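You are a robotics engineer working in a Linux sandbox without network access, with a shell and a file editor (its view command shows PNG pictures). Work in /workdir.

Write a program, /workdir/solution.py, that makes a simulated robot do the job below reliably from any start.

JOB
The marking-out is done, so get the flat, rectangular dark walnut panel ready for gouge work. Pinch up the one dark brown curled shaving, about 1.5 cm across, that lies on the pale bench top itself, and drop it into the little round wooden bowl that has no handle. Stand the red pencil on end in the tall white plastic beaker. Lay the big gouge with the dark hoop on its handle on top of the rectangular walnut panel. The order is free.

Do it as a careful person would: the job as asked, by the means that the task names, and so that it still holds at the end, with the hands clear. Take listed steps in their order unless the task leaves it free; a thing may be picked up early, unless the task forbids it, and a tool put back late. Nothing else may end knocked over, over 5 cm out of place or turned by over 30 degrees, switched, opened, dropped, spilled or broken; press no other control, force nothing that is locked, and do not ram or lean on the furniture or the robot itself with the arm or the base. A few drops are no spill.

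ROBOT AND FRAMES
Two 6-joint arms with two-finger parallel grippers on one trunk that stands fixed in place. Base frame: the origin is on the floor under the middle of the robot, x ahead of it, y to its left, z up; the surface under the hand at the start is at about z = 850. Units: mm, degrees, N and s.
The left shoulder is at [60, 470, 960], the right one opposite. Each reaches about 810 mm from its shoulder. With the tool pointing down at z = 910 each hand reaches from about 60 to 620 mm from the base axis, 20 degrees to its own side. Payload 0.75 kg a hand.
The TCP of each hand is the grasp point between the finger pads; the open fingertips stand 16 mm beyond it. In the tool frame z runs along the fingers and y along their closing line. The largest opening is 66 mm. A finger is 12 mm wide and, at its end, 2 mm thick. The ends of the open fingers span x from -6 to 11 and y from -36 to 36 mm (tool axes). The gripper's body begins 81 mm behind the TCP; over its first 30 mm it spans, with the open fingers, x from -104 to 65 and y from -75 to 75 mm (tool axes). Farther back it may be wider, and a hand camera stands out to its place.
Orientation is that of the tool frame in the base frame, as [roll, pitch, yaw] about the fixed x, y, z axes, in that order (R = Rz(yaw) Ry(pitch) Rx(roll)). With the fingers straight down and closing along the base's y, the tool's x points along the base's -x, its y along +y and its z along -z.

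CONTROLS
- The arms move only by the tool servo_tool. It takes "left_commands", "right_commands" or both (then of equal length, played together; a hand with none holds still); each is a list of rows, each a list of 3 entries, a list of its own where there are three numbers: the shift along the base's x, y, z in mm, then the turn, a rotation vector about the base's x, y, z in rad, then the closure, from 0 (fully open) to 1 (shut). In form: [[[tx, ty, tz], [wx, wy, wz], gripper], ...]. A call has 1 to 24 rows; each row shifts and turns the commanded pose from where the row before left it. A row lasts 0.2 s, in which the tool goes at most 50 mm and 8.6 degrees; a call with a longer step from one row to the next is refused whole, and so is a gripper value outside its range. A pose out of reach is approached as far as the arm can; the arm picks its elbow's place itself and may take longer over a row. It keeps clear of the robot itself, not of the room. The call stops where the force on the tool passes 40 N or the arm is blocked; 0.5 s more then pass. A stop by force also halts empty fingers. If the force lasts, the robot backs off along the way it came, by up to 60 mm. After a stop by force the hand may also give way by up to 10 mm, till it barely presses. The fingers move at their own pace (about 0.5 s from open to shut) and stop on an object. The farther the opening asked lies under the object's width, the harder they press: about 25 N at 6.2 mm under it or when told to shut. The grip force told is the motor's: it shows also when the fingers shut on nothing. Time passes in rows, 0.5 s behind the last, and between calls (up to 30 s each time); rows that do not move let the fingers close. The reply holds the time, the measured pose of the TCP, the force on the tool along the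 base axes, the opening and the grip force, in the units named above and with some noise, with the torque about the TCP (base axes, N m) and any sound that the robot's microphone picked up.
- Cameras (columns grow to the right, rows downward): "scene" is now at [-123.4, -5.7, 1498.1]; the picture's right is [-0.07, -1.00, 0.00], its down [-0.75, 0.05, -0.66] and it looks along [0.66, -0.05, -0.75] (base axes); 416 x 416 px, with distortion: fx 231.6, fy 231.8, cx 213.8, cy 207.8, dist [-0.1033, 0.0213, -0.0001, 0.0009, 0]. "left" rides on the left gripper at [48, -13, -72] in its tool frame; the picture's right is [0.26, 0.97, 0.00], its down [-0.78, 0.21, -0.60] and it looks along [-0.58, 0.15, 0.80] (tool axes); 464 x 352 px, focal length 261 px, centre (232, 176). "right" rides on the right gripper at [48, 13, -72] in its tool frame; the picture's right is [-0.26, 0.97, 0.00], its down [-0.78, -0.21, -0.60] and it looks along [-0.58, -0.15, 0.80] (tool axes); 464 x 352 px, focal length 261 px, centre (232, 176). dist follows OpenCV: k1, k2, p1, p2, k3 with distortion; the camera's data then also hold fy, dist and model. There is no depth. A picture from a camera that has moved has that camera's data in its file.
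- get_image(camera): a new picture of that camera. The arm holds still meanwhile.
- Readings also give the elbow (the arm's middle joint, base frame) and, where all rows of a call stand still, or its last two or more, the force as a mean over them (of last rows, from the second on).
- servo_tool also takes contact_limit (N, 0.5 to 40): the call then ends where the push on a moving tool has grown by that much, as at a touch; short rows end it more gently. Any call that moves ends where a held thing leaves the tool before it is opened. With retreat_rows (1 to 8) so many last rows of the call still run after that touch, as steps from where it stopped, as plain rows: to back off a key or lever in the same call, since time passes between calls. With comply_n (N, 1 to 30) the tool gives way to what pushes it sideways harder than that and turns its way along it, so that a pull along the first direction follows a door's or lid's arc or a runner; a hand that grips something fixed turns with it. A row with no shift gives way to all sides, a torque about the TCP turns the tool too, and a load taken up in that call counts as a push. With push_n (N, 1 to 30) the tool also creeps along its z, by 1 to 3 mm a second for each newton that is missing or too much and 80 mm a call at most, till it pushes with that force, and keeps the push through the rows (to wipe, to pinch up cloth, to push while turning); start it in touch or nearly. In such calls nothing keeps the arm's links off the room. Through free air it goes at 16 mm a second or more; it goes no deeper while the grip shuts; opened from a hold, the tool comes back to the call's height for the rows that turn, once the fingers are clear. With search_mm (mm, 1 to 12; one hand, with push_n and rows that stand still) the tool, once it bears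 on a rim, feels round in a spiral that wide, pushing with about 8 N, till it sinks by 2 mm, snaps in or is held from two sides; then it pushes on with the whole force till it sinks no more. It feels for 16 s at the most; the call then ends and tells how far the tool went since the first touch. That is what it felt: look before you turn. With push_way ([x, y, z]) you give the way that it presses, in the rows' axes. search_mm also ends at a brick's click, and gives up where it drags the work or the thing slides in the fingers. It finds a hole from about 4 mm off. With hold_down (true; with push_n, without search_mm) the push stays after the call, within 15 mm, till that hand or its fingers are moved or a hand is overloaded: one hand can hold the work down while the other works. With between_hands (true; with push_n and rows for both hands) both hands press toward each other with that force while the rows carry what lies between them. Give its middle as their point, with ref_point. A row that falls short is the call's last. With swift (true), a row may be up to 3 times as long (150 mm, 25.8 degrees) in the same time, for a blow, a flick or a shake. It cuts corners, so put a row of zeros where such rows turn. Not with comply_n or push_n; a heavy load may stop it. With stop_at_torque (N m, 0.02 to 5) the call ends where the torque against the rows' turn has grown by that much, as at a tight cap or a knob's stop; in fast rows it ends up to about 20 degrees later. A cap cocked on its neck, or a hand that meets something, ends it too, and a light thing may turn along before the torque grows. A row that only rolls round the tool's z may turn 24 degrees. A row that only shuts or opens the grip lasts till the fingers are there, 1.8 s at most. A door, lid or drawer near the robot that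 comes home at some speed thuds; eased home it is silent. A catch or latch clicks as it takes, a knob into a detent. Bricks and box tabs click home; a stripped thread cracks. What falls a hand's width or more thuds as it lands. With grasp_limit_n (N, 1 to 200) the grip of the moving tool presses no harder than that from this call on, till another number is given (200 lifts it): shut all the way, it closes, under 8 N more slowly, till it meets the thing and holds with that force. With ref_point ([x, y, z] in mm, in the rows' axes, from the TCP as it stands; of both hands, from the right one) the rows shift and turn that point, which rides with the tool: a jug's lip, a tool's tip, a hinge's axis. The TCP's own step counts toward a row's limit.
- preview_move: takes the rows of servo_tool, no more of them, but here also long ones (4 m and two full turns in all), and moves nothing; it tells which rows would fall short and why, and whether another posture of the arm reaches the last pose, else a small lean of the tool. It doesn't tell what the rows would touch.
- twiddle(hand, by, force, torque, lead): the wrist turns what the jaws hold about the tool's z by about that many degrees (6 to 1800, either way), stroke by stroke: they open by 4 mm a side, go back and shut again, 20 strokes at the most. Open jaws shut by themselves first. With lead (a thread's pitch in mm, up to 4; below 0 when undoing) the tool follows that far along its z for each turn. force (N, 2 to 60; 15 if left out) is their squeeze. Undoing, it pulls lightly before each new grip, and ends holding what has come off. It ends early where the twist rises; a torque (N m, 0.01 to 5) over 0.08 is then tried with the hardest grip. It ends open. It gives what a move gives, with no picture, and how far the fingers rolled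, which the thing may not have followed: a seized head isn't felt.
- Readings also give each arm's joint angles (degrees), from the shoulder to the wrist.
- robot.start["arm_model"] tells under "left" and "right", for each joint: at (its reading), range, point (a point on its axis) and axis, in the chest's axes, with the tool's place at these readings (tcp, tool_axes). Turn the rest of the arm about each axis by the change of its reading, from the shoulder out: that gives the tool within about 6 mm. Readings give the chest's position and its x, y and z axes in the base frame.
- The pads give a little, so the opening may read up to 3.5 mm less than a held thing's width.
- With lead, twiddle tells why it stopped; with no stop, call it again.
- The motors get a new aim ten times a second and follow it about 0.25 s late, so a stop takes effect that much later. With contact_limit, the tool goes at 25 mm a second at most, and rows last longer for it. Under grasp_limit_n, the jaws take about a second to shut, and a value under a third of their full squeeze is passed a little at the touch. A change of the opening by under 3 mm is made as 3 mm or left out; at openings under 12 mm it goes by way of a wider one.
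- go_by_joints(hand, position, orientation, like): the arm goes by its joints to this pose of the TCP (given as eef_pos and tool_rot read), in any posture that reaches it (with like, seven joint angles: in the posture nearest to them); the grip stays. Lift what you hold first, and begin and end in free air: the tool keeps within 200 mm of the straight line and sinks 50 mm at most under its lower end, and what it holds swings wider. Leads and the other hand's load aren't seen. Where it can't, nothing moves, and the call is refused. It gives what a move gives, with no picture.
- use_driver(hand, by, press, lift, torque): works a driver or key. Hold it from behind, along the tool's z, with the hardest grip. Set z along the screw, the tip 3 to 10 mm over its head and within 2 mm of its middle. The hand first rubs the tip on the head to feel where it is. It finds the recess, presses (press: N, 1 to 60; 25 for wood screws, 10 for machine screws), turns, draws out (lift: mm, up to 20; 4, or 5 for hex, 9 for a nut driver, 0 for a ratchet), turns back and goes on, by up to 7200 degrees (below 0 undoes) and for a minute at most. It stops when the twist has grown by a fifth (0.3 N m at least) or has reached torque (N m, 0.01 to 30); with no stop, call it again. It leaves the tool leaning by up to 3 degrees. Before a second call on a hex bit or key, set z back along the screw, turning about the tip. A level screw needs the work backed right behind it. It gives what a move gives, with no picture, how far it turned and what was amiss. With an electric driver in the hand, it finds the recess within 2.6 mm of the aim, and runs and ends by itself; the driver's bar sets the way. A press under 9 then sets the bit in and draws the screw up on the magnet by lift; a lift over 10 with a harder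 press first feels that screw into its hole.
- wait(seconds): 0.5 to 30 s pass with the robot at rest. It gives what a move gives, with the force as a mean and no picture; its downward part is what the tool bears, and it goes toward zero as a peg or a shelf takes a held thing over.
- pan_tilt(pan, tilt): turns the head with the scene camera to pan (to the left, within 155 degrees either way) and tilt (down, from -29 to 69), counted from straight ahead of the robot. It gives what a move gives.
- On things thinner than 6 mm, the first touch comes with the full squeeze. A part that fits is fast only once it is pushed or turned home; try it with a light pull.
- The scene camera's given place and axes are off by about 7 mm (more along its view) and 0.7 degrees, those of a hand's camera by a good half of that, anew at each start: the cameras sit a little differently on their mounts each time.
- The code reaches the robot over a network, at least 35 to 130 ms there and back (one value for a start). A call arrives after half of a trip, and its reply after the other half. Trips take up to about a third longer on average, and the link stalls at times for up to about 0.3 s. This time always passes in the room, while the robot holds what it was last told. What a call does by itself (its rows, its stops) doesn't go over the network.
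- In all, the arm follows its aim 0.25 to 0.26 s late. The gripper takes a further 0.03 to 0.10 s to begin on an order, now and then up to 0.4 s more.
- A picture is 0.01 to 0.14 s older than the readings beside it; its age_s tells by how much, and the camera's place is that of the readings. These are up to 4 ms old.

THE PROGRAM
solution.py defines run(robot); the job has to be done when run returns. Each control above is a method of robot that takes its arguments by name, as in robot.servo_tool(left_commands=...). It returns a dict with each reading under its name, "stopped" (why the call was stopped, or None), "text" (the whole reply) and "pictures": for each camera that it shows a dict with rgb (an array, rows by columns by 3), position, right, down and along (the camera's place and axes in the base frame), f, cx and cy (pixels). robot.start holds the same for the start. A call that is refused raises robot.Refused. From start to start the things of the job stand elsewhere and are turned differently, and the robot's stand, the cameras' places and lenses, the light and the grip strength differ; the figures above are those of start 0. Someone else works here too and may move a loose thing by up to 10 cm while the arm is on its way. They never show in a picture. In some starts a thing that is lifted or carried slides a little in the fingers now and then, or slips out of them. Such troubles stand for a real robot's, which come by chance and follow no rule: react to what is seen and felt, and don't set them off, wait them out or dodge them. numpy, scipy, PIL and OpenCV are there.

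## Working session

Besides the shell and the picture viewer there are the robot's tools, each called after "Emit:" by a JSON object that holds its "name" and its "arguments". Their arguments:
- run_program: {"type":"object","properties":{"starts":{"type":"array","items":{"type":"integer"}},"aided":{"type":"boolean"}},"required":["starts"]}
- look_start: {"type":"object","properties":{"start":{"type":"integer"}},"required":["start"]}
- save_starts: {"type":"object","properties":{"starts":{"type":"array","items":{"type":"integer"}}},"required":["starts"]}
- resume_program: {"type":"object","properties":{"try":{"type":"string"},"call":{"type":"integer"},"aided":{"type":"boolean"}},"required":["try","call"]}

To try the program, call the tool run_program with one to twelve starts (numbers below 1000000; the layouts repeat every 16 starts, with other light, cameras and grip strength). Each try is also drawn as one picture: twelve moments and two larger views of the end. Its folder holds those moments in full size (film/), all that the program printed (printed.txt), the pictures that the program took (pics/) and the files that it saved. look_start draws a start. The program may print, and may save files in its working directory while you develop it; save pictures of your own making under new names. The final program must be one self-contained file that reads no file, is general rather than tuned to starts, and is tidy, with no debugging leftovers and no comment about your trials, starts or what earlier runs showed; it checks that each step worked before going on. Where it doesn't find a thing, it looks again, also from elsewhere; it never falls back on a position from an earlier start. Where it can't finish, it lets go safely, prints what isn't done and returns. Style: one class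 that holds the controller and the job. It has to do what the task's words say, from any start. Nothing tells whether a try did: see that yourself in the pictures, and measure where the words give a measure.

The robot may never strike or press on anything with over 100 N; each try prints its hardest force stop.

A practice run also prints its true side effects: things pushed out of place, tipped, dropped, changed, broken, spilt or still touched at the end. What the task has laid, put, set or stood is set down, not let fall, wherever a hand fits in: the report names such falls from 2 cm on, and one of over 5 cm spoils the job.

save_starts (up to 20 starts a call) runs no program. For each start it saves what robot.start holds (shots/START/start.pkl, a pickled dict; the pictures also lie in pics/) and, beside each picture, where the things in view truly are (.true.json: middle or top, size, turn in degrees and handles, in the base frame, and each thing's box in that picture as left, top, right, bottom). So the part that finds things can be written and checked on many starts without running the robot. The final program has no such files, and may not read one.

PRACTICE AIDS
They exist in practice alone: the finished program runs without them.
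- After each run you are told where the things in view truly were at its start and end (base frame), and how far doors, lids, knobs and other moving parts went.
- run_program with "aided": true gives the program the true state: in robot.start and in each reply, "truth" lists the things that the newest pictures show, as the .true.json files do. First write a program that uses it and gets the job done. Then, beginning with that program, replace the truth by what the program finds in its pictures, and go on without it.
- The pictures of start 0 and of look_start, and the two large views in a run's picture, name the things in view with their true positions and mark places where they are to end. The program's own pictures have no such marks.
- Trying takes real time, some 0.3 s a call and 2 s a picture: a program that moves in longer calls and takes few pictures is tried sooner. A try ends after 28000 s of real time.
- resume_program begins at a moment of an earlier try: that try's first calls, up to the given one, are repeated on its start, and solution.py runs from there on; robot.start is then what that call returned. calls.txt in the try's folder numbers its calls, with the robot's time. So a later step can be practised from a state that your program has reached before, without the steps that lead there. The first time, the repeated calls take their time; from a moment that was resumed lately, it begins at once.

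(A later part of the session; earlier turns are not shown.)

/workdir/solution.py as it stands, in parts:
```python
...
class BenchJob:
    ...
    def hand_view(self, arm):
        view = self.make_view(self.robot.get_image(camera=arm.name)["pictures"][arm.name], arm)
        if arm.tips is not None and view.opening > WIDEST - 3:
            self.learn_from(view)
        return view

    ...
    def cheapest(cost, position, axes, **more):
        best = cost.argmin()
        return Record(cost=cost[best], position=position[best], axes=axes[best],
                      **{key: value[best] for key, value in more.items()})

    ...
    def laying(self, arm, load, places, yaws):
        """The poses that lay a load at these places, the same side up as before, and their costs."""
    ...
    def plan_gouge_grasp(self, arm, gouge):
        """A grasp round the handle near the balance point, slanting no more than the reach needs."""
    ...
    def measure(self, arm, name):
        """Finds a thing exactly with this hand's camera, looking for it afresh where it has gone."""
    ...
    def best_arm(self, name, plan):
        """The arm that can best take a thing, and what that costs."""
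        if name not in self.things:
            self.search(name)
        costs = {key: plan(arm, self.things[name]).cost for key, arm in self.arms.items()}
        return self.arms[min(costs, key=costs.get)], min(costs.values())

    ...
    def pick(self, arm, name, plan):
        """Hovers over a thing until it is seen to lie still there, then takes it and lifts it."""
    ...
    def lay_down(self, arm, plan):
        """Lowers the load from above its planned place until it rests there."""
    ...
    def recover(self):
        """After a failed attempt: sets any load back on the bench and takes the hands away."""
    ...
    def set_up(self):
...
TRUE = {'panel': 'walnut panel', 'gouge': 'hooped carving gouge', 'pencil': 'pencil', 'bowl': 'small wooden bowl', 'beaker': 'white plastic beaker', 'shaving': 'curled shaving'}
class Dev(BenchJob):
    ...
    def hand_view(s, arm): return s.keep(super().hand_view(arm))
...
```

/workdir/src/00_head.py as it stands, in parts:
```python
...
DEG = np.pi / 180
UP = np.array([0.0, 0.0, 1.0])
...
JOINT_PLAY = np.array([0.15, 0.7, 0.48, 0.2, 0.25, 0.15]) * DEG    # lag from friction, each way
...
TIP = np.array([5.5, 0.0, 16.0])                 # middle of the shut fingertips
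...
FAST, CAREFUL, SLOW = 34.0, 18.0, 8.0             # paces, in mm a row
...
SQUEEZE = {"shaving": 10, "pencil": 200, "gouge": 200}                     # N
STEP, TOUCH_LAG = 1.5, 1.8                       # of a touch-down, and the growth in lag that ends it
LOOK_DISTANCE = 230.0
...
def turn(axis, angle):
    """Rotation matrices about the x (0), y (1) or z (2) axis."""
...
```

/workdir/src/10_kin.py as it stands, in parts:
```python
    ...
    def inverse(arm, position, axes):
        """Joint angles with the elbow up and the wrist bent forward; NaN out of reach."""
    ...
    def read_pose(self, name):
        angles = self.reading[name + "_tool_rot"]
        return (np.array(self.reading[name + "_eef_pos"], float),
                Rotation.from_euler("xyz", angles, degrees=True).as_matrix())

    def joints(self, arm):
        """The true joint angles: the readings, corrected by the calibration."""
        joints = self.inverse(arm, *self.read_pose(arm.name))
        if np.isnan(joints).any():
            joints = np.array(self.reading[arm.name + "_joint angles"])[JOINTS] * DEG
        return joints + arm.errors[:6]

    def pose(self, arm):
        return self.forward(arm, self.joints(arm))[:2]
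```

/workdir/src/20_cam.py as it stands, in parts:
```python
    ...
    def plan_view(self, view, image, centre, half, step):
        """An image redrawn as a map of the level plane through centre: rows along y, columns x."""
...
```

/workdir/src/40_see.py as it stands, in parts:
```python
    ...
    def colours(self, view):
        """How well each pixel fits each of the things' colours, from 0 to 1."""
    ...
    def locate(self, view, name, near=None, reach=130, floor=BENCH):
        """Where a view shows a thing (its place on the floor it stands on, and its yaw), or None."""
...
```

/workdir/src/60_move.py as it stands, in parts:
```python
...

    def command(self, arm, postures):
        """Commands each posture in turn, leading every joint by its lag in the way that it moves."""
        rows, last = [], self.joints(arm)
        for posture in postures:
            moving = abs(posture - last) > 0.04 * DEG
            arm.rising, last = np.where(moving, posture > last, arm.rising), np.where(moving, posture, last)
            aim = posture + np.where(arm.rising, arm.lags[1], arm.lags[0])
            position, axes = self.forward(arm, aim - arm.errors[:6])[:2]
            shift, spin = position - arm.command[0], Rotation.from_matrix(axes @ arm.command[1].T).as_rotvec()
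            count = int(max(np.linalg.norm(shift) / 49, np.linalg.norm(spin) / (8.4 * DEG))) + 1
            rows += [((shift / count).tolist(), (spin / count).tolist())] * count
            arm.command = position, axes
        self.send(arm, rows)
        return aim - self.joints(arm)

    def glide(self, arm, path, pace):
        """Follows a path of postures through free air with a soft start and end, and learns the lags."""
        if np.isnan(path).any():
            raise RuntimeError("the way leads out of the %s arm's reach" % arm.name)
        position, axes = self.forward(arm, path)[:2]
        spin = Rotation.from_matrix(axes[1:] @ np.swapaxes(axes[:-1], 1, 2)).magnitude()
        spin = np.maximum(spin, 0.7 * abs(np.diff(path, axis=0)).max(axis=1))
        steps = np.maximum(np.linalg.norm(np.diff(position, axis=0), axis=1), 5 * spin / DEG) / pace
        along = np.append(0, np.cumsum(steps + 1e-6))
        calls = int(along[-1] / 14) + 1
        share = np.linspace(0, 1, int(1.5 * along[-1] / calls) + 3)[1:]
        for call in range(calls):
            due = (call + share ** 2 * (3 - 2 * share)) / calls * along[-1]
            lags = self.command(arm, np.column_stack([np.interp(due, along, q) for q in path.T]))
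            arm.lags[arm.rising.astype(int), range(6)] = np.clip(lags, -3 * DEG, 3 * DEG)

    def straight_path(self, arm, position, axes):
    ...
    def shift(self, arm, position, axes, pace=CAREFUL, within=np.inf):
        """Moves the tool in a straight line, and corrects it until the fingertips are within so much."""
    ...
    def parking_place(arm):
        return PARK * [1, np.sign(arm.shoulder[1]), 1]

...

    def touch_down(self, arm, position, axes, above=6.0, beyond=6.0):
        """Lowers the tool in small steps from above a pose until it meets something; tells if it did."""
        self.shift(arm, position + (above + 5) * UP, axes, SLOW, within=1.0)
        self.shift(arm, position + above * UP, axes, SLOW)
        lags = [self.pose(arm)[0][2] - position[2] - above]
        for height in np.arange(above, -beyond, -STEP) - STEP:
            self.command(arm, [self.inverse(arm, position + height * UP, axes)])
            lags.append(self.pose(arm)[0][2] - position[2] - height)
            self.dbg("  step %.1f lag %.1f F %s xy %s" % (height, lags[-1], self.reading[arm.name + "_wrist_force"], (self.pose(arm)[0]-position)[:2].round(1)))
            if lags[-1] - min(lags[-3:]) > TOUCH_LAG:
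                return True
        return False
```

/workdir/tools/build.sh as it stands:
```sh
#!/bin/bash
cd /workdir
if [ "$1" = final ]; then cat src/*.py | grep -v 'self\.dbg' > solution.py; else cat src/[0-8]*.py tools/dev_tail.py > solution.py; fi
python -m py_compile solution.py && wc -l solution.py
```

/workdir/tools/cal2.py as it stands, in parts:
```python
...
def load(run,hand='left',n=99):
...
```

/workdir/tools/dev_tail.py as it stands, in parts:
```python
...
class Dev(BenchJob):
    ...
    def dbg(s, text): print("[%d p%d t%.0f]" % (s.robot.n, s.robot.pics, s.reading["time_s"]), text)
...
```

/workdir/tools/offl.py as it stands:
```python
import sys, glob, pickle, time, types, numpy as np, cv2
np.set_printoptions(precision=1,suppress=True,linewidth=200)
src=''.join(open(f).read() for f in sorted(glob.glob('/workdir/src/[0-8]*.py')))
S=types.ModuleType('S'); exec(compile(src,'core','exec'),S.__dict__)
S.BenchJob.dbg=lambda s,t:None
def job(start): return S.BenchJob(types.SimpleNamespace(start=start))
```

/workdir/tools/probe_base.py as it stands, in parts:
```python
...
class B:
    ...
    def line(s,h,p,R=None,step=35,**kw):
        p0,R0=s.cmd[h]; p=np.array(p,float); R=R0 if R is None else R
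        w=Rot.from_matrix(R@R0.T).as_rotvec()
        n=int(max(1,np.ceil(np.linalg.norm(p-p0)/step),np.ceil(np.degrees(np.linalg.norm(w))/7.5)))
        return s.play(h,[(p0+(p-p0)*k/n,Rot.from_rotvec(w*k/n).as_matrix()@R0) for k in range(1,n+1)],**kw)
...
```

View /workdir/viz/m.png

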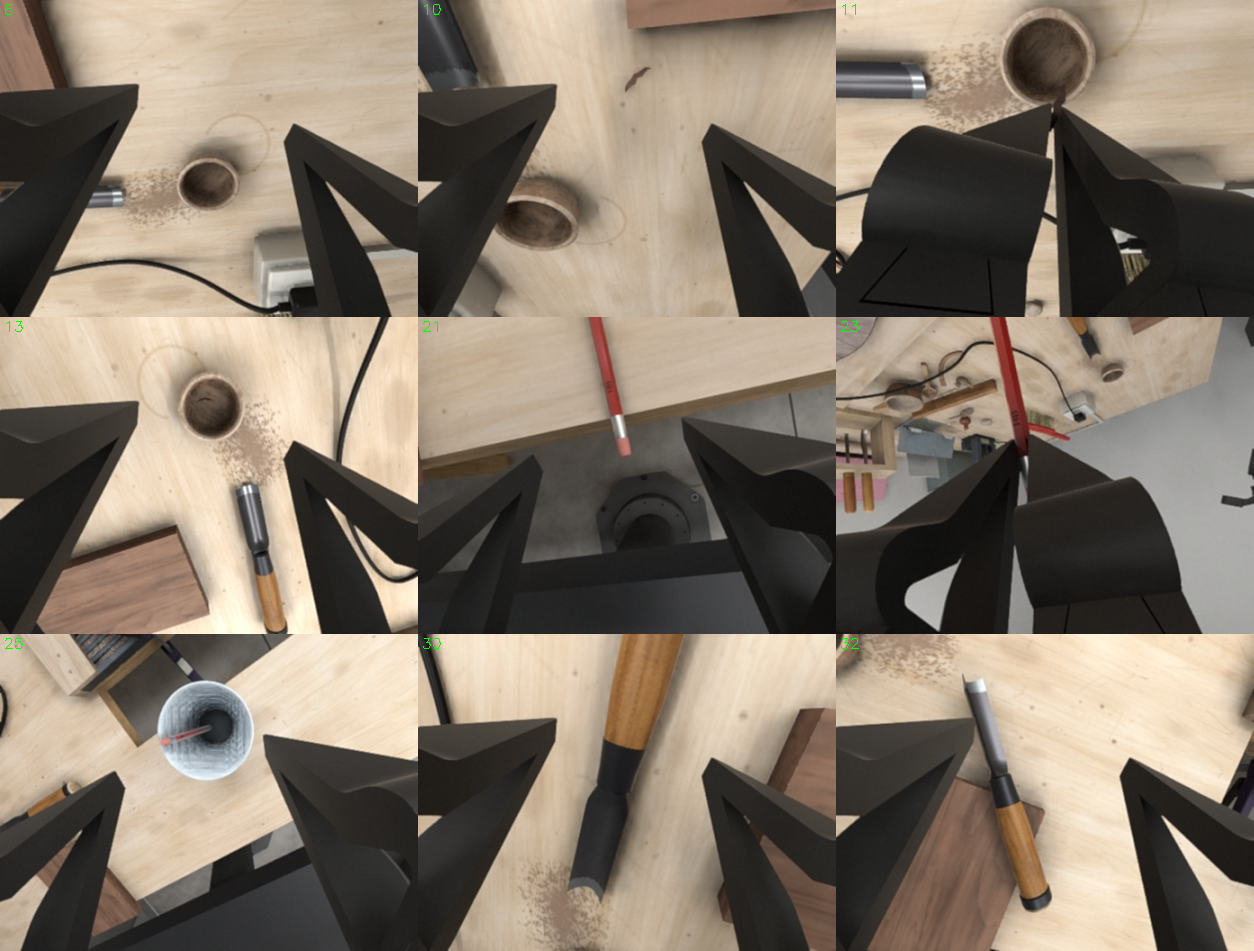

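```bash
cd /workdir; cat > tools/lags.py <<'EOF'
import sys; sys.path.insert(0,'tools')
from offl import *
from scipy.spatial.transform import Rotation as Rot
def lagdata(run):
    L=pickle.load(open(f'runs/{run}/log.pkl','rb')); j=job(L['start']); out=[]
    cmd={h:(j.parking_place(a),S.FINGERS_DOWN) for h,a in j.arms.items()}; prev={}
    for n,k,kw,r in L['calls']:
        j.reading=r
        if k=='servo_tool':
            h='left' if 'left_commands' in kw else 'right'; a=j.arms[h]; p,R=cmd[h]; qs=[j.inverse(a,p,R)]
            for t,w,g in kw[h+'_commands']: p=p+t; R=Rot.from_rotvec(w).as_matrix()@R; qs.append(j.inverse(a,p,R))
            q=j.inverse(a,*j.read_pose(h))
            if r['stopped']: cmd[h]=j.read_pose(h)
            else: cmd[h]=(p,R); out.append((n,h,np.degrees(q),np.degrees(qs[-1]-q),np.degrees(q-prev[h]),np.degrees(qs[-1]-qs[0]),len(qs)-1))
        prev={h:j.inverse(a,*j.read_pose(h)) for h,a in j.arms.items()}
    return out
if __name__=='__main__':
    np.set_printoptions(precision=2,formatter={'float':lambda x:'%6.2f'%x})
    D=lagdata(sys.argv[1])
    for n,h,q,lag,mv,dc,nr in D:
        if int(sys.argv[2])<=n<=int(sys.argv[3]): print('%3d'%n,h[0],'%2d'%nr,'lag',lag[:5],'moved',mv[:5],'dcmd',dc[1:3])
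EOF
python tools/lags.py 009_start4 22 46; python tools/lags.py 009_start4 125 142
```

```text
 22 l 17 lag [ -0.20  -2.32   0.00   0.22  -0.07] moved [ -1.44  -1.93   8.24   5.90  -3.83] dcmd [ -1.74   8.15]
 24 l  2 lag [ -0.06  -2.20  -0.29   0.02   0.15] moved [ -0.15  -0.12   0.30   0.20  -0.22] dcmd [  0.00   0.00]
 25 l  8 lag [  0.28  -0.31   0.00  -0.35   0.03] moved [ -0.08   2.33   2.54  -0.13  -4.73] dcmd [  4.23   2.84]
 26 l  2 lag [  0.42  -0.39  -0.08  -0.25   0.13] moved [  0.10   0.08   0.09  -0.13   0.17] dcmd [ -0.00   0.00]
 27 l  2 lag [  0.19  -2.41  -0.97   0.27  -0.03] moved [  0.37  -0.00  -0.23   0.04  -0.01] dcmd [ -2.02  -1.11]
 28 l  2 lag [ -0.11  -2.43  -0.01   0.13   0.04] moved [ -0.33  -0.06   0.06   0.19  -0.12] dcmd [ -0.08   1.02]
 29 l  2 lag [  0.30  -0.12  -0.07  -0.18  -0.10] moved [ -0.01   0.08   0.52  -0.22  -0.56] dcmd [  2.39   0.46]
 30 l  1 lag [  0.12  -0.28  -0.02   0.18  -0.03] moved [  0.28   0.55  -0.02   0.02  -0.43] dcmd [  0.39   0.04]
 31 l  1 lag [ -0.12  -2.47   0.04   0.08  -0.17] moved [ -0.16   0.00   0.06   0.10  -0.09] dcmd [ -2.19   0.11]
 32 l  1 lag [ -0.05  -0.22  -0.04  -0.00  -0.08] moved [ -0.07   0.18   0.18  -0.22  -0.31] dcmd [  2.43   0.11]
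 33 l  1 lag [  0.36  -0.36   0.23   0.26  -0.39] moved [ -0.00   0.26  -0.16   0.04   0.08] dcmd [  0.12   0.10]
 34 l  1 lag [  0.24  -2.52   0.22   0.17  -0.43] moved [  0.11  -0.03   0.12   0.09  -0.18] dcmd [ -2.19   0.10]
 35 l  1 lag [ -0.17  -2.43   0.39   0.17  -0.69] moved [  0.01   0.03  -0.07   0.00   0.04] dcmd [  0.12   0.10]
 36 l  2 lag [ -0.09  -2.15  -0.04   0.17  -0.11] moved [ -0.09  -0.27   0.43  -0.01  -0.58] dcmd [  0.00   0.00]
 37 l  9 lag [ -0.09  -2.44  -0.69   0.19   0.14] moved [  0.01  -2.77  -3.79  -0.01   6.59] dcmd [ -3.07  -4.44]
 38 l 20 lag [ -0.23  -0.34  -0.97   0.18   0.45] moved [ -6.53   2.55  -9.43   0.11   7.18] dcmd [  4.66  -9.71]
 39 l 20 lag [ -0.08  -0.19  -1.14   0.08   0.32] moved [ -6.36   4.94 -14.84  -0.30  10.02] dcmd [  5.08 -15.01]
 41 l  7 lag [  0.25  -0.51   0.21   0.26  -0.22] moved [  0.20   2.00   8.39   0.17 -10.39] dcmd [  1.68   9.74]
 42 l  2 lag [ -0.14  -2.74  -0.08   0.24   0.12] moved [  0.02  -0.03   0.58   0.10  -0.46] dcmd [ -2.25   0.28]
 43 l  2 lag [ -0.10  -2.73  -0.82   0.04   0.26] moved [ -0.11  -0.30  -0.61   0.17   0.39] dcmd [ -0.29  -1.35]
 44 l  2 lag [  0.12  -2.53   0.13  -0.02  -0.05] moved [  0.18  -0.20   0.10  -0.10   0.11] dcmd [  0.01   1.05]
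 45 l  2 lag [ -0.19  -0.31  -0.15  -0.13  -0.02] moved [ -0.03  -0.00   0.50   0.02  -0.19] dcmd [  2.22   0.21]
 46 l  5 lag [ -0.11  -0.26   0.02  -0.22  -0.19] moved [ -0.18   1.17   1.65  -0.03  -2.92] dcmd [  1.22   1.82]
125 l  8 lag [  0.22  -0.99   1.06   0.18  -0.23] moved [  0.82   0.56   1.87   1.43   9.99] dcmd [  0.23   3.22]
126 l  5 lag [  0.24  -0.36   0.13   0.33  -0.28] moved [  0.03   0.16  13.52   0.38 -13.23] dcmd [  0.79  12.59]
128 l  2 lag [  0.21  -0.50   0.03   0.11  -0.23] moved [  0.03   0.14   0.10   0.23  -0.05] dcmd [  0.00   0.00]
129 l  7 lag [  0.28  -0.83   0.13  -0.01  -1.02] moved [  0.32   5.69  -4.75  -0.09  -0.60] dcmd [  5.36  -4.64]
130 l  2 lag [  0.35  -2.27   0.53  -0.17  -0.87] moved [ -0.03   0.02   0.03   0.11  -0.89] dcmd [ -1.42   0.43]
131 l  2 lag [  0.31  -2.69   0.37  -0.25  -0.14] moved [  0.10  -0.07   0.56  -0.08   0.06] dcmd [ -0.49   0.40]
132 l  3 lag [  0.26  -3.15   0.06   0.01  -0.52] moved [  0.01   0.04  -0.08  -0.35   0.48] dcmd [ -0.42  -0.40]
133 l  3 lag [ -0.00  -3.12   0.07   0.10  -0.63] moved [ -0.27  -0.34  -0.09   0.50  -0.63] dcmd [ -0.31  -0.08]
134 l  2 lag [  0.44  -0.66   0.44   0.02  -0.67] moved [  0.05  -0.02   0.42  -0.20  -0.45] dcmd [  2.44   0.79]
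135 l  1 lag [  0.26  -0.48   0.21   0.09  -0.37] moved [  0.36   0.06   0.43  -0.06  -0.56] dcmd [  0.24   0.20]
136 l  1 lag [ -0.07  -0.74   0.08   0.20  -0.48] moved [ -0.11   0.35  -0.11  -0.02   0.04] dcmd [  0.08  -0.23]
137 l  1 lag [ -0.02  -0.77   0.41   0.22  -0.56] moved [ -0.05   0.12   0.17  -0.01  -0.29] dcmd [  0.09   0.50]
138 l  1 lag [ -0.00  -0.81   0.67   0.16  -0.65] moved [ -0.02   0.12  -0.12   0.08  -0.13] dcmd [  0.09   0.13]
139 l  1 lag [  0.02  -2.83   0.29   0.04  -0.32] moved [ -0.02  -0.22   0.50   0.13  -0.54] dcmd [ -2.25   0.13]
140 l  2 lag [  0.05  -2.83   0.43  -0.01  -0.76] moved [ -0.03  -0.01  -0.13   0.06   0.44] dcmd [  0.00   0.00]
141 l  9 lag [  0.22  -3.52  -0.54  -0.06  -0.16] moved [  0.28  -1.22  -3.86  -0.41   5.89] dcmd [ -1.92  -4.83]
142 l 20 lag [  0.13  -2.90  -0.01   0.41   0.12] moved [ -0.71 -13.05  22.98  14.07   0.58] dcmd [-12.43  23.51]
```

```bash
cd /workdir; cat >> tools/offl.py <<'EOF'
def load(run):
    L=pickle.load(open(f'/workdir/runs/{run}/log.pkl','rb')); j=job(L['start']); V={}
    for d in L['views']:
        v=S.Record(**d); v.rgb=v.rgb.astype(np.float32); v.arm=j.arms.get(d['hand']); V[d['pic']]=v
    return j,V,L
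EOF
cat > /tmp/a.py <<'EOF'
import sys; sys.path.insert(0,'tools')
from offl import *
np.set_printoptions(precision=2)
j,V,L=load('009_start4')
D=[]
for n,k,kw,r in L['calls']:
    j.reading=r; a=j.arms['right' if n<50 else 'left']
    if n in range(5,50) : D.append(np.r_[r['right_eef_pos'],np.array(r['right_tool_rot'])%360,r['right_joint angles']])
D=np.array(D); D[:,4]=(D[:,4]+180)%360
print('sd diff',np.std(np.diff(D[5:],axis=0),0)/1.41); print(D[0],D[-1])
print(L['calls'][8][3]['right_tool_rot'],L['calls'][8][3]['right_eef_pos'])
for p in (1,8,20):
    r=j.locate(V[p],'gouge'); print(p,j.dbg_found)
v=V[1]; c=j.colours(v)
ims=[v.rgb/255]+[np.dstack([c[k]]*3) for k in('amber','steel')]+[np.dstack([v.free]*3)]
cv2.imwrite('viz/m.png',cv2.resize(np.hstack([i[165:235,110:230] for i in ims])[...,::-1]*255,None,fx=2.6,fy=2.6))
EOF
python /tmp/a.py
```

```text
sd diff [0.04 0.02 0.05 0.   0.02 0.   0.   0.02 0.   0.   0.   0.   0.01]
[ 284.  -500.4 1154.3  179.9  178.9  179.8   -7.7  -21.6    0.    93.4   -0.1  109.3   -7.6] [ 281.1 -500.4 1156.7  180.   179.3  179.8   -7.7  -22.3    0.    93.5   -0.1  109.4   -7.7]
[-180.0, -1.0, 179.8] [282.3, -500.5, 1155.5]
1 namespace(fit=np.float32(0.1729993), place=array([541., 117., 850.]), yaw=np.float64(1.4940018397071462), seen=np.float32(1.0))
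8 namespace(fit=np.float32(0.18226348), place=array([542., 118., 850.]), yaw=np.float64(1.4940018397071462), seen=np.float32(1.0))
20 namespace(fit=np.float32(0.1472883), place=array([542., 119., 850.]), yaw=np.float64(1.4940018397071462), seen=np.float32(1.0))[ WARN:0@5.421] global loadsave.cpp:1063 imwrite_ Unsupported depth image for selected encoder is fallbacked to CV_8U.
```

View /workdir/viz/m.png

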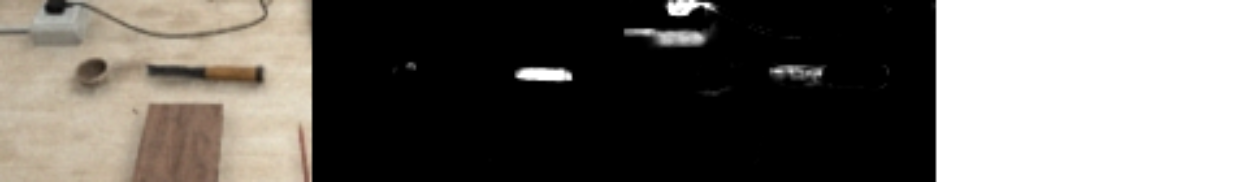

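Emit:
{"name": "save_starts", "arguments": {"starts": [36,37,38,39,40,41,42,43,44,45,46,47,48,49,50,51,52,53,54,55]}}

```text
shots/36: start.pkl, pics/000_scene.true.json, pics/000_right.true.json, pics/000_left.true.json
shots/37: start.pkl, pics/000_scene.true.json, pics/000_right.true.json, pics/000_left.true.json
shots/38: start.pkl, pics/000_scene.true.json, pics/000_right.true.json, pics/000_left.true.json
shots/39: start.pkl, pics/000_scene.true.json, pics/000_right.true.json, pics/000_left.true.json
shots/40: start.pkl, pics/000_scene.true.json, pics/000_right.true.json, pics/000_left.true.json
shots/41: start.pkl, pics/000_scene.true.json, pics/000_right.true.json, pics/000_left.true.json
shots/42: start.pkl, pics/000_scene.true.json, pics/000_right.true.json, pics/000_left.true.json
shots/43: start.pkl, pics/000_scene.true.json, pics/000_right.true.json, pics/000_left.true.json
shots/44: start.pkl, pics/000_scene.true.json, pics/000_right.true.json, pics/000_left.true.json
shots/45: start.pkl, pics/000_scene.true.json, pics/000_right.true.json, pics/000_left.true.json
shots/46: start.pkl, pics/000_scene.true.json, pics/000_right.true.json, pics/000_left.true.json
shots/47: start.pkl, pics/000_scene.true.json, pics/000_right.true.json, pics/000_left.true.json
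shots/48: start.pkl, pics/000_scene.true.json, pics/000_right.true.json, pics/000_left.true.json
shots/49: start.pkl, pics/000_scene.true.json, pics/000_right.true.json, pics/000_left.true.json
shots/50: start.pkl, pics/000_scene.true.json, pics/000_right.true.json, pics/000_left.true.json
shots/51: start.pkl, pics/000_scene.true.json, pics/000_right.true.json, pics/000_left.true.json
shots/52: start.pkl, pics/000_scene.true.json, pics/000_right.true.json, pics/000_left.true.json
shots/53: start.pkl, pics/000_scene.true.json, pics/000_right.true.json, pics/000_left.true.json
shots/54: start.pkl, pics/000_scene.true.json, pics/000_right.true.json, pics/000_left.true.json
shots/55: start.pkl, pics/000_scene.true.json, pics/000_right.true.json, pics/000_left.true.json
```

Emit:
{"name": "save_starts", "arguments": {"starts": [56,57,58,59,60,61,62,63,64,65,66,67,68,69,70,71,72,73,74,75]}}

```text
shots/56: start.pkl, pics/000_scene.true.json, pics/000_right.true.json, pics/000_left.true.json
shots/57: start.pkl, pics/000_scene.true.json, pics/000_right.true.json, pics/000_left.true.json
shots/58: start.pkl, pics/000_scene.true.json, pics/000_right.true.json, pics/000_left.true.json
shots/59: start.pkl, pics/000_scene.true.json, pics/000_right.true.json, pics/000_left.true.json
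shots/60: start.pkl, pics/000_scene.true.json, pics/000_right.true.json, pics/000_left.true.json
shots/61: start.pkl, pics/000_scene.true.json, pics/000_right.true.json, pics/000_left.true.json
shots/62: start.pkl, pics/000_scene.true.json, pics/000_right.true.json, pics/000_left.true.json
shots/63: start.pkl, pics/000_scene.true.json, pics/000_right.true.json, pics/000_left.true.json
shots/64: start.pkl, pics/000_scene.true.json, pics/000_right.true.json, pics/000_left.true.json
shots/65: start.pkl, pics/000_scene.true.json, pics/000_right.true.json, pics/000_left.true.json
shots/66: start.pkl, pics/000_scene.true.json, pics/000_right.true.json, pics/000_left.true.json
shots/67: start.pkl, pics/000_scene.true.json, pics/000_right.true.json, pics/000_left.true.json
shots/68: start.pkl, pics/000_scene.true.json, pics/000_right.true.json, pics/000_left.true.json
shots/69: start.pkl, pics/000_scene.true.json, pics/000_right.true.json, pics/000_left.true.json
shots/70: start.pkl, pics/000_scene.true.json, pics/000_right.true.json, pics/000_left.true.json
shots/71: start.pkl, pics/000_scene.true.json, pics/000_right.true.json, pics/000_left.true.json
shots/72: start.pkl, pics/000_scene.true.json, pics/000_right.true.json, pics/000_left.true.json
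shots/73: start.pkl, pics/000_scene.true.json, pics/000_right.true.json, pics/000_left.true.json
shots/74: start.pkl, pics/000_scene.true.json, pics/000_right.true.json, pics/000_left.true.json
shots/75: start.pkl, pics/000_scene.true.json, pics/000_right.true.json, pics/000_left.true.json
```

```bash
cd /workdir; python - <<'EOF'
def sub(f,a,b,n=1):
    s=open(f).read(); assert a in s,(f,a); open(f,'w').write(s.replace(a,b) if n==0 else s.replace(a,b,n))
sub('src/60_move.py','''    def command(self, arm, postures):
        """Commands each posture in turn, leading every joint by its lag in the way that it moves."""
        rows, last = [], self.joints(arm)
        for posture in postures:
            moving = abs(posture - last) > 0.04 * DEG
''','''    def command(self, arm, postures, may_reverse=True):
        """Commands each posture in turn, leading every joint by its lag in the way that it moves;
        gives by how much each joint then falls short."""
        rows, last = [], self.joints(arm)
        for posture in postures:
            moving = (abs(posture - last) > 0.4 * JOINT_PLAY) & may_reverse
''')
sub('src/60_move.py',"        return aim - self.joints(arm)\n","        return postures[-1] - self.joints(arm)\n")
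sub('src/60_move.py','''            lags = self.command(arm, np.column_stack([np.interp(due, along, q) for q in path.T]))
            arm.lags[arm.rising.astype(int), range(6)] = np.clip(lags, -3 * DEG, 3 * DEG)
''','''            rose = arm.rising
            short = self.command(arm, np.column_stack([np.interp(due, along, q) for q in path.T]))
            arm.lags += np.clip(short, -DEG, DEG) * [~(arm.rising & ~rose), ~(rose & ~arm.rising)]
            arm.lags.sort(axis=0)
''')
s=open('src/60_move.py').read(); i=s.index("    def touch_down")
s=s[:i]+'''    def descend(self, arm, position, axes):
        """Comes down on a pose in stages, each of which corrects the one before without reversing."""
        for _ in range(3):
            for height in (16, 8, 0):
                self.shift(arm, position + height * UP, axes, SLOW)
            here, turned = self.pose(arm)
            if np.linalg.norm(position - here + (axes - turned) @ TIP) < 3:
                return

    def touch_down(self, arm, position, axes, above=6.0, beyond=7.0):
        """Lowers the tool in small steps from above a pose until it meets something; tells if it did."""
        self.descend(arm, position + above * UP, axes)
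        heights = [self.pose(arm)[0][2]]
        for height in np.arange(above, -beyond, -STEP) - STEP:
            self.command(arm, [self.inverse(arm, position + height * UP, axes)], may_reverse=False)
            heights.append(self.pose(arm)[0][2])
            lag = heights[-1] - position[2] - height
            self.dbg("  step %.1f lag %.1f F %s xy %s" % (height, lag, self.reading[arm.name + "_wrist_force"], (self.pose(arm)[0]-position)[:2].round(1)))
            if len(heights) > 2 and heights[-3] - heights[-1] < STEP and lag > TOUCH_LAG:
                return True
        return False

'''
open('src/60_move.py','w').write(s)
sub('src/00_head.py','STEP, TOUCH_LAG = 1.5, 1.8                       # of a touch-down, and the growth in lag that ends it','STEP, TOUCH_LAG = 1.5, 2.0                       # of a touch-down, and the lag that ends it')
EOF
cat > /tmp/a.py <<'EOF'
import sys; sys.path.insert(0,'tools')
from offl import *
j,V,L=load('009_start4')
ims=[]
for p in (28,30):
    v=V[p]; t=v.things['gouge'] if p==30 else V[30].things['gouge']
    w=S.Record(**vars(v)); R=S.turn(2,-t['yaw']); w.position=R@(v.position-t['place'])+[0,0,850]; w.axes=R@v.axes
    d,sh,pts=j.plan_view(w,v.rgb,np.array([0,0,864.]),(130,25),0.25)
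    d=d[...,::-1].astype(np.uint8).copy()
    for x in range(-120,121,20): cv2.putText(d,str(x),(int((x+130)*4)-10,14),0,0.4,(255,0,0)); cv2.line(d,(int((x+130)*4),16),(int((x+130)*4),30),(255,0,0))
    for y in (-14,14): cv2.line(d,(0,(y+25)*4),(1040,(y+25)*4),(0,255,0))
    ims.append(d)
cv2.imwrite('viz/m.png',np.vstack(ims))
EOF
python /tmp/a.py; grep -A12 -i 'hooped' shots/4/pics/000_scene.true.json | tr -d ' \n' | cut -c1-400
```

```text
{"time_s":0.0,"things":[{"name":"smallwoodenbowl","centre":[548.0,317.0,864.0],"size":[64.0,62.0,29.0],"yaw":45.0,"tilt":0,"foot_top_z":[850.0,879.0],"box":[130,225,144,238]},{"name":"pencil","centre":[347.0,-69.0,854.0],"size":[172.0,8.0,8.0],"yaw":3.0,"tilt":9,"foot_top_z":[849.0,858.0],"box":[218,248,224,284]},{"name":"whiteplasticbeaker","centre":[495.0,-273.0,933.0],"size":[92.0,90.0,165.0],"
```

View /workdir/viz/m.png

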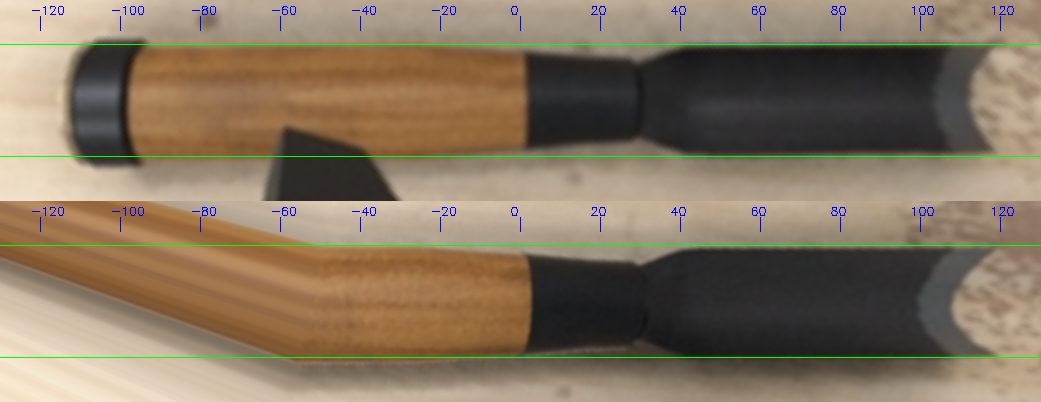

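```bash
cd /workdir; tools/build.sh; cat >> solution.py <<'EOF'
def exp(s):
    global GOUGE_GRIP
    s.set_up()
    T=s.robot.truth[TRUE['gouge']]
    s.things['gouge']=Record(place=np.array(T['centre'][:2]+[850.]),yaw=T['yaw']*DEG,by_hand=True)
    arm,_=s.best_arm('gouge',s.plan_gouge_grasp)
    s.measure(arm,'panel')
    for GOUGE_GRIP in (-16,-32,-48,-64):
      try:
        s.measure(arm,'gouge'); g=s.plan_gouge_grasp(arm,s.things['gouge']); print('EXP plan',GOUGE_GRIP,g.dbg)
        s.pick(arm,'gouge',s.plan_gouge_grasp); p,R=s.pose(arm)
        for k in range(4):
            s.hand_view(arm); t=s.robot.truth[TRUE['gouge']]
            print('EXP',k,'w',arm.opening,'tcp',s.pose(arm)[0],'centre',t['centre'],'tilt',t['tilt'],t['foot_top_z'])
            if k<3:
                s.shift(arm,p+[-25,25*np.sign(arm.shoulder[1]),10],turn(2,0.2)@R); s.shift(arm,p,R)
        thing=s.things['gouge']
        plan=s.cheapest(*s.laying(arm,arm.load,thing.place[None],np.array([thing.yaw])))
        s.lay_down(arm,Record(**vars(plan),place=thing.place,yaw=thing.yaw))
      except RuntimeError as e: print('EXP',e); s.recover()
Dev.run=exp
EOF
```

```text
1194 solution.py
```

Emit:
{"name": "run_program", "arguments": {"starts": [4,10,13], "aided": true}}

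```text
start 4: the program ran to its end; ended at 275 s after 166 calls; force stops 0; side effects: none; picture: runs/012_start4/film.png
truly, at the start (base frame, mm): small wooden bowl middle [548.0, 317.0, 864.0], turned 45.0 degrees; pencil middle [347.0, -69.0, 854.0], turned 3.0 degrees; white plastic beaker middle [495.0, -273.0, 933.0], turned 151.0 degrees; hooped carving gouge middle [553.0, 107.0, 863.0], turned 86.0 degrees; walnut panel middle [367.0, 134.0, 861.0], turned -1.0 degrees
truly, at the end (base frame, mm): small wooden bowl middle [548.0, 317.0, 864.0], turned 45.0 degrees; pencil middle [347.0, -69.0, 854.0], turned 3.0 degrees; white plastic beaker middle [495.0, -273.0, 933.0], turned 151.0 degrees; hooped carving gouge middle [553.0, 122.0, 864.0], turned 93.0 degrees; walnut panel middle [367.0, 134.0, 861.0], turned -1.0 degrees; curved offcut middle [842.0, 10.0, 852.0], turned -90.0 degrees; one-hand bar clamp middle [681.0, -265.0, 789.0], turned 10.0 degrees; drill plug middle [700.0, 420.0, 905.0], turned 0.0 degrees; roughed spoon blank middle [908.0, -4.0, 858.0], turned 39.0 degrees; cherry plank middle [930.0, 83.0, 865.0], turned -15.0 degrees; sliding clamp jaw middle [646.0, -271.0, 770.0], slid to -0.5 (shut -88.0, open 85.0); drill lead middle [913.0, -85.0, 918.0]
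truly, parts that move: sliding clamp jaw slides from -88 (shut) to 85 (open) mm: -0.5 at the start, -0.5 to -0.5 on the way, -0.5 at the end; clamp trigger turns from 0 (shut) to 18 (open) degrees: -0 at the start, -0 to -0 on the way, -0 at the end; clamp release lever turns from 0 (shut) to 18 (open) degrees: -0 at the start, -0 to -0 on the way, -0 at the end
.  -64.    7.3]
[124 p21 t224]   hand gouge namespace(fit=np.float32(0.7781266), place=array([552., 112., 850.]), yaw=np.float64(1.6126842288427605), seen=np.float32(0.9449201))
      vs truth gouge [ 1. -9.] 0.4
[126 p21 t228]   shift miss [-0.6  1.5 -0.4]
[127 p21 t229]   shift miss [ 4.3 -2.4  6.8]
[128 p21 t230]   shift miss [ 1.  -2.6  5.4]
[129 p21 t232]   shift miss [-2.6  0.3 -5.3]
[130 p21 t234]   shift miss [ 4.3 -3.3 10.7]
[131 p21 t235]   shift miss [ 3.2 -1.   4. ]
[132 p21 t236]   shift miss [-2.3  1.4 -5.9]
[133 p21 t238]   shift miss [-2.8  0.4 -2.5]
[134 p21 t239]   shift miss [-0.9 -0.5 -2.2]
[135 p21 t240]   step 4.5 lag 0.6 F [-15.2, 12.5, 0.2] xy [-1.7 -0.3]
[136 p21 t240]   step 3.0 lag -0.6 F [-15.2, 11.5, 0.6] xy [-2.1 -0.4]
[137 p21 t241]   step 1.5 lag 0.5 F [-6.6, 6.5, 3.3] xy [-2.2 -0.4]
[138 p21 t242]   step 0.0 lag 1.4 F [4.8, -2.4, 6.8] xy [-2.1 -0.8]
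[139 p21 t243]   step -1.5 lag 2.1 F [0.6, 0.3, 5.2] xy [-1.9 -0.9]
[140 p21 t244]   gripped gouge width 28.1 force 22.2
[141 p21 t246]   shift miss [ 2.3  0.5 10. ]
EXP 0 w 28.1 tcp [550.7  55.5 900.2] centre [549.0, 123.0, 894.0] tilt 31 [871.0, 917.0]
[143 p22 t248]   shift miss [-1.9  2.7 -8.3]
[144 p22 t250]   shift miss [ 3.  -1.6  8.3]
EXP 1 w 28.1 tcp [547.8  56.9 892. ] centre [546.0, 125.0, 883.0] tilt 32 [856.0, 910.0]
[146 p23 t252]   shift miss [-0.9  1.  -2.8]
[147 p23 t254]   shift miss [0.1 0.4 1.4]
EXP 2 w 28.1 tcp [550.7  55.1 898.8] centre [550.0, 123.0, 887.0] tilt 33 [855.0, 918.0]
[149 p24 t256]   shift miss [ 0.4 -0.8  1.7]
[150 p24 t258]   shift miss [ 0.2  1.3 -0.3]
EXP 3 w 28.1 tcp [550.5  54.3 900.6] centre [549.0, 122.0, 888.0] tilt 33 [857.0, 920.0]
[152 p25 t260]   shift miss [0.7 0.  2.1]
[153 p25 t261]   shift miss [ 0.2  0.2 -4.2]
[154 p25 t262]   shift miss [ 1.4 -0.8  2.2]
[155 p25 t263]   step 10.5 lag -3.0 F [-11.2, 9.1, 0.2] xy [-1.1  1.4]
[156 p25 t264]   step 9.0 lag -1.1 F [-2.8, 2.4, 3.3] xy [0.1 1. ]
[157 p25 t264]   step 7.5 lag -0.4 F [-6.2, 4.4, 3.4] xy [0.5 0.9]
[158 p25 t265]   step 6.0 lag 0.2 F [3.4, -3.9, 4.4] xy [1.4 0.6]
[159 p25 t266]   step 4.5 lag 0.8 F [-0.4, -0.2, 4.9] xy [1.7 0.4]
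[160 p25 t267]   step 3.0 lag 1.6 F [-0.8, 0.7, 3.2] xy [1.6 0.6]
[161 p25 t267]   step 1.5 lag 1.4 F [6.5, -4.4, 5.1] xy [1.5 0.6]
[162 p25 t268]   step 0.0 lag 2.1 F [-2.7, 2.5, 4.9] xy [1.6 0.9]
[163 p25 t269]   step -1.5 lag 3.1 F [8.3, -6.6, 6.6] xy [2.3 0.3]
[165 p25 t273]   shift miss [-4.8  1.9 -7.3]
calls 166 pics 25 time 275.2 cpu 22

start 10: the program ran to its end; ended at 238 s after 184 calls; force stops 0; side effects: none; picture: runs/012_start10/film.png
truly, at the start (base frame, mm): small wooden bowl middle [467.0, 310.0, 864.0], turned 92.0 degrees; pencil middle [428.0, -53.0, 854.0], turned 26.0 degrees; white plastic beaker middle [392.0, -292.0, 933.0], turned -88.0 degrees; hooped carving gouge middle [543.0, -66.0, 863.0], turned 89.0 degrees; walnut panel middle [337.0, 112.0, 861.0], turned -85.0 degrees; drill plug middle [650.0, 370.0, 905.0], turned 0.0 degrees; one-hand bar clamp middle [631.0, -315.0, 789.0], turned 10.0 degrees
truly, at the end (base frame, mm): small wooden bowl middle [467.0, 310.0, 864.0], turned 92.0 degrees; pencil middle [428.0, -53.0, 854.0], turned 26.0 degrees; white plastic beaker middle [392.0, -292.0, 933.0], turned -88.0 degrees; hooped carving gouge middle [544.0, -58.0, 864.0], turned 88.0 degrees; walnut panel middle [337.0, 112.0, 861.0], turned -85.0 degrees; one-hand bar clamp middle [631.0, -315.0, 789.0], turned 10.0 degrees; clamp release lever middle [564.0, -327.0, 779.0], turned to -0.0 degrees (shut 0.0, open 18.0); sliding clamp jaw middle [596.0, -321.0, 770.0], slid to -0.5 (shut -88.0, open 85.0); wood shaving middle [637.0, -387.0, 878.0], turned -80.0 degrees; clamp trigger middle [544.0, -331.0, 719.0], turned to -0.0 degrees (shut 0.0, open 18.0); curved offcut middle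 [792.0, -40.0, 852.0], turned -90.0 degrees; whittled bird blank middle [800.0, 3.0, 864.0], turned -67.0 degrees; drill lead middle [863.0, -135.0, 918.0]; roughed spoon blank middle [858.0, -54.0, 858.0], turned 39.0 degrees; fan-shaped walnut board middle [795.0, -396.0, 889.0], turned -90.0 degrees; cherry plank middle [880.0, 33.0, 865.0], turned -15.0 degrees
truly, parts that move: sliding clamp jaw slides from -88 (shut) to 85 (open) mm: -0.5 at the start, -0.5 to -0.5 on the way, -0.5 at the end; vice handle turns from 0 (shut) to 6300 (open) degrees: 3734 at the start, 3734 to 3734 on the way, 3734 at the end; vice jaw slides from 0 (shut) to 70 (open) mm: 41.5 at the start, 41.5 to 41.5 on the way, 41.5 at the end; clamp release lever turns from 0 (shut) to 18 (open) degrees: -0 at the start, -0 to -0 on the way, -0 at the end; clamp trigger turns from 0 (shut) to 18 (open) degrees: -0 at the start, -0 to -0 on the way, -0 at the end
5.4, 3.2, 6.4] xy [-0.8  1.4]
[143 p24 t186]   step -1.5 lag 2.8 F [6.8, 4.5, 7.3] xy [-0.3  1.8]
[145 p24 t190]   shift miss [ 2.2 -0.6 -5. ]
[148 p25 t194]   hand gouge namespace(fit=np.float32(0.8428127), place=array([547., -69., 850.]), yaw=np.float64(1.5428710587629872), seen=np.float32(0.99072075))
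      vs truth gouge [ 4. -8.] -0.6
EXP plan -64 [180.    5.   15.  -64.    8.2]
[150 p26 t198]   hand gouge namespace(fit=np.float32(0.42570087), place=array([548., -74., 850.]), yaw=np.float64(1.5428710587629872), seen=np.float32(0.5543213))
      vs truth gouge [  5. -13.] -0.6
[152 p26 t203]   shift miss [ 0.6 -1.1 -0.9]
[153 p26 t204]   shift miss [0.3 0.9 1.9]
[154 p26 t205]   shift miss [-0.4 -0.1 -0.5]
[155 p26 t206]   step 4.5 lag -3.6 F [5.8, 4.2, 4.0] xy [-0.2 -0.5]
[156 p26 t207]   step 3.0 lag -2.2 F [1.9, 1.2, 6.1] xy [-0.  -0.5]
[157 p26 t208]   step 1.5 lag -0.8 F [10.9, 7.2, 12.3] xy [ 0.2 -0.5]
[158 p26 t208]   step 0.0 lag 0.7 F [8.6, 7.6, 14.5] xy [ 0.3 -0.5]
[159 p26 t209]   step -1.5 lag 2.2 F [8.5, 6.4, 14.9] xy [ 0.3 -0.5]
[160 p26 t210]   gripped gouge width 27.2 force 22.0
[161 p26 t213]   shift miss [0.8 0.4 7.2]
EXP 0 w 27.2 tcp [ 543.4 -144.5  903.9] centre [542.0, -61.0, 896.0] tilt 16 [873.0, 919.0]
[163 p27 t215]   shift miss [-0.9  1.1  2.8]
[164 p27 t216]   shift miss [ 0.5 -1.4 -3.8]
EXP 1 w 27.2 tcp [ 542.9 -143.4  907.6] centre [542.0, -60.0, 901.0] tilt 16 [879.0, 922.0]
[166 p28 t218]   shift miss [ 1.2 -0.4  0.1]
[167 p28 t220]   shift miss [ 0.1 -0.8  0.1]
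EXP 2 w 27.2 tcp [ 543.3 -143.7  903.8] centre [544.0, -60.0, 891.0] tilt 16 [860.0, 921.0]
[169 p29 t222]   shift miss [-0.  -0.9 -0.1]
[170 p29 t224]   shift miss [ 0.4  0.1 -1.3]
EXP 3 w 27.2 tcp [ 543.  -144.6  905.2] centre [543.0, -61.0, 891.0] tilt 16 [860.0, 922.0]
[172 p30 t225]   shift miss [0.1 1.8 3.2]
[173 p30 t226]   shift miss [ 0.3 -0.1  1.6]
[174 p30 t227]   shift miss [ 2.3 -1.2  1. ]
[175 p30 t228]   step 10.5 lag -1.5 F [-13.1, -8.7, -0.6] xy [-2.6  1. ]
[176 p30 t229]   step 9.0 lag -1.8 F [-18.0, -12.8, -1.5] xy [-2.1  1.4]
[177 p30 t230]   step 7.5 lag -0.5 F [-9.8, -5.9, 2.3] xy [-2.   1.4]
[178 p30 t231]   step 6.0 lag -0.7 F [-14.5, -10.9, 0.5] xy [-2.  1.]
[179 p30 t231]   step 4.5 lag 0.2 F [-9.9, -6.8, 1.1] xy [-1.4  1.8]
[180 p30 t232]   step 3.0 lag 1.0 F [-0.1, 0.5, 3.1] xy [-0.8  2.3]
[181 p30 t233]   step 1.5 lag 2.2 F [-0.8, 0.4, 4.3] xy [-0.4  2.6]
[183 p30 t237]   shift miss [ 0.4 -0.1 -6.1]
calls 184 pics 30 time 238.2 cpu 20

start 13: the program ran to its end; ended at 245 s after 191 calls; force stops 0; side effects: none; picture: runs/012_start13/film.png
truly, at the start (base frame, mm): small wooden bowl middle [501.0, 411.0, 864.0], turned 71.0 degrees; pencil middle [394.0, -63.0, 854.0], turned 179.0 degrees; white plastic beaker middle [395.0, -155.0, 933.0], turned 104.0 degrees; hooped carving gouge middle [543.0, 129.0, 863.0], turned -83.0 degrees; walnut panel middle [346.0, 200.0, 861.0], turned -168.0 degrees
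truly, at the end (base frame, mm): small wooden bowl middle [501.0, 411.0, 864.0], turned 71.0 degrees; pencil middle [394.0, -63.0, 854.0], turned 179.0 degrees; white plastic beaker middle [395.0, -155.0, 933.0], turned 104.0 degrees; hooped carving gouge middle [547.0, 128.0, 863.0], turned -82.0 degrees; walnut panel middle [346.0, 200.0, 861.0], turned -168.0 degrees; whittled bird blank middle [800.0, 103.0, 864.0], turned -67.0 degrees; curved offcut middle [792.0, 60.0, 852.0], turned -90.0 degrees; cherry plank middle [880.0, 133.0, 865.0], turned -15.0 degrees; roughed spoon blank middle [858.0, 46.0, 858.0], turned 39.0 degrees; hand brush middle [800.0, 520.0, 889.0], turned -82.0 degrees; small wooden spoon middle [953.0, 219.0, 856.0], turned -4.0 degrees; drill lead middle [863.0, -35.0, 918.0]; one-hand bar clamp middle [631.0, -215.0, 789.0], turned 10.0 degrees; carved wooden cup middle [946.0, 18.0, 874.0], turned -18.0 degrees; turned wooden knob middle [974.0, 256.0, 869.0], turned -90.0 degrees
truly, parts that move: clamp release lever turns from 0 (shut) to 18 (open) degrees: -0 at the start, -0 to -0 on the way, -0 at the end; sliding clamp jaw slides from -88 (shut) to 85 (open) mm: -0.5 at the start, -0.5 to -0.5 on the way, -0.5 at the end
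loat64(4.831071369520304), seen=np.float32(0.9691721))
      vs truth gouge [ 0. -5.] -1.2
EXP plan -64 [180.    0.  -10.  -64.   10.3]
[153 p26 t202]   hand gouge namespace(fit=np.float32(0.44486076), place=array([547., 130., 850.]), yaw=np.float64(4.831071369520304), seen=np.float32(0.522636))
      vs truth gouge [-1.  1.] -1.2
[155 p26 t207]   shift miss [-1.6  0.2 -0.9]
[156 p26 t208]   shift miss [-0.7 -1.5 -0.6]
[157 p26 t209]   shift miss [1.2 0.3 0.9]
[158 p26 t210]   step 4.5 lag -2.3 F [5.5, -2.9, 4.7] xy [-0.9 -0.8]
[159 p26 t211]   step 3.0 lag -1.5 F [3.4, -1.3, 5.5] xy [-0.5 -0.8]
[160 p26 t211]   step 1.5 lag -0.7 F [3.9, -2.7, 5.9] xy [-0.4 -1. ]
[161 p26 t212]   step 0.0 lag -0.7 F [4.1, -3.6, 5.9] xy [-0.9 -0.7]
[162 p26 t213]   step -1.5 lag 0.5 F [4.4, -2.2, 9.6] xy [-0.8 -0.6]
[163 p26 t214]   step -3.0 lag 2.0 F [3.8, -2.4, 11.4] xy [-0.7 -0.6]
[164 p26 t215]   gripped gouge width 27.0 force 20.7
[165 p26 t217]   shift miss [2.2 1.5 5.1]
EXP 0 w 27.0 tcp [535.8 197.5 904.5] centre [545.0, 129.0, 900.0] tilt 3 [880.0, 919.0]
[167 p27 t219]   shift miss [-0.6 -0.2  0.3]
[168 p27 t221]   shift miss [-0.6 -0.8 -0.3]
EXP 1 w 27.0 tcp [536.2 198.2 904.7] centre [546.0, 130.0, 899.0] tilt 3 [879.0, 920.0]
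[170 p28 t223]   shift miss [ 0.6 -0.2  0. ]
[171 p28 t224]   shift miss [ 0.   1.  -0.4]
EXP 2 w 27.0 tcp [535.8 196.5 904.9] centre [545.0, 128.0, 899.0] tilt 3 [879.0, 920.0]
[173 p29 t226]   shift miss [-0.8  0.7  0. ]
[174 p29 t228]   shift miss [ 0.8  0.3 -0.1]
EXP 3 w 27.0 tcp [535.  197.2 904.6] centre [545.0, 129.0, 899.0] tilt 3 [878.0, 920.0]
[176 p30 t229]   shift miss [ 1.  -0.4  1.5]
[177 p30 t231]   shift miss [ 0.3  0.2 -0.6]
[178 p30 t232]   shift miss [-0.4 -0.8 -0.4]
[179 p30 t233]   step 10.5 lag -0.8 F [4.1, -3.7, 3.9] xy [-0.4 -0.4]
[180 p30 t234]   step 9.0 lag -0.8 F [0.2, -1.5, 3.6] xy [-0.7 -0.7]
[181 p30 t234]   step 7.5 lag 0.4 F [3.6, -3.7, 4.6] xy [-0.5 -0.9]
[182 p30 t235]   step 6.0 lag 0.4 F [3.2, -2.6, 4.2] xy [-0.3 -1. ]
[183 p30 t236]   step 4.5 lag 0.4 F [3.1, -2.0, 4.6] xy [-0.2 -1.1]
[184 p30 t237]   step 3.0 lag -0.6 F [4.7, -3.3, 3.9] xy [-0.1 -1.1]
[185 p30 t237]   step 1.5 lag -0.6 F [4.6, -3.2, 3.7] xy [-0.5 -0.8]
[186 p30 t238]   step 0.0 lag 0.2 F [4.6, -3.1, 6.6] xy [-0.1 -1.1]
[187 p30 t239]   step -1.5 lag 1.3 F [2.9, -2.1, 6.6] xy [ 0.3 -1.2]
[188 p30 t240]   step -3.0 lag 2.8 F [4.0, -2.4, 6.9] xy [ 0.3 -1.2]
[190 p30 t243]   shift miss [-2.2  1.4 -4.5]
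calls 191 pics 30 time 244.5 cpu 20
```

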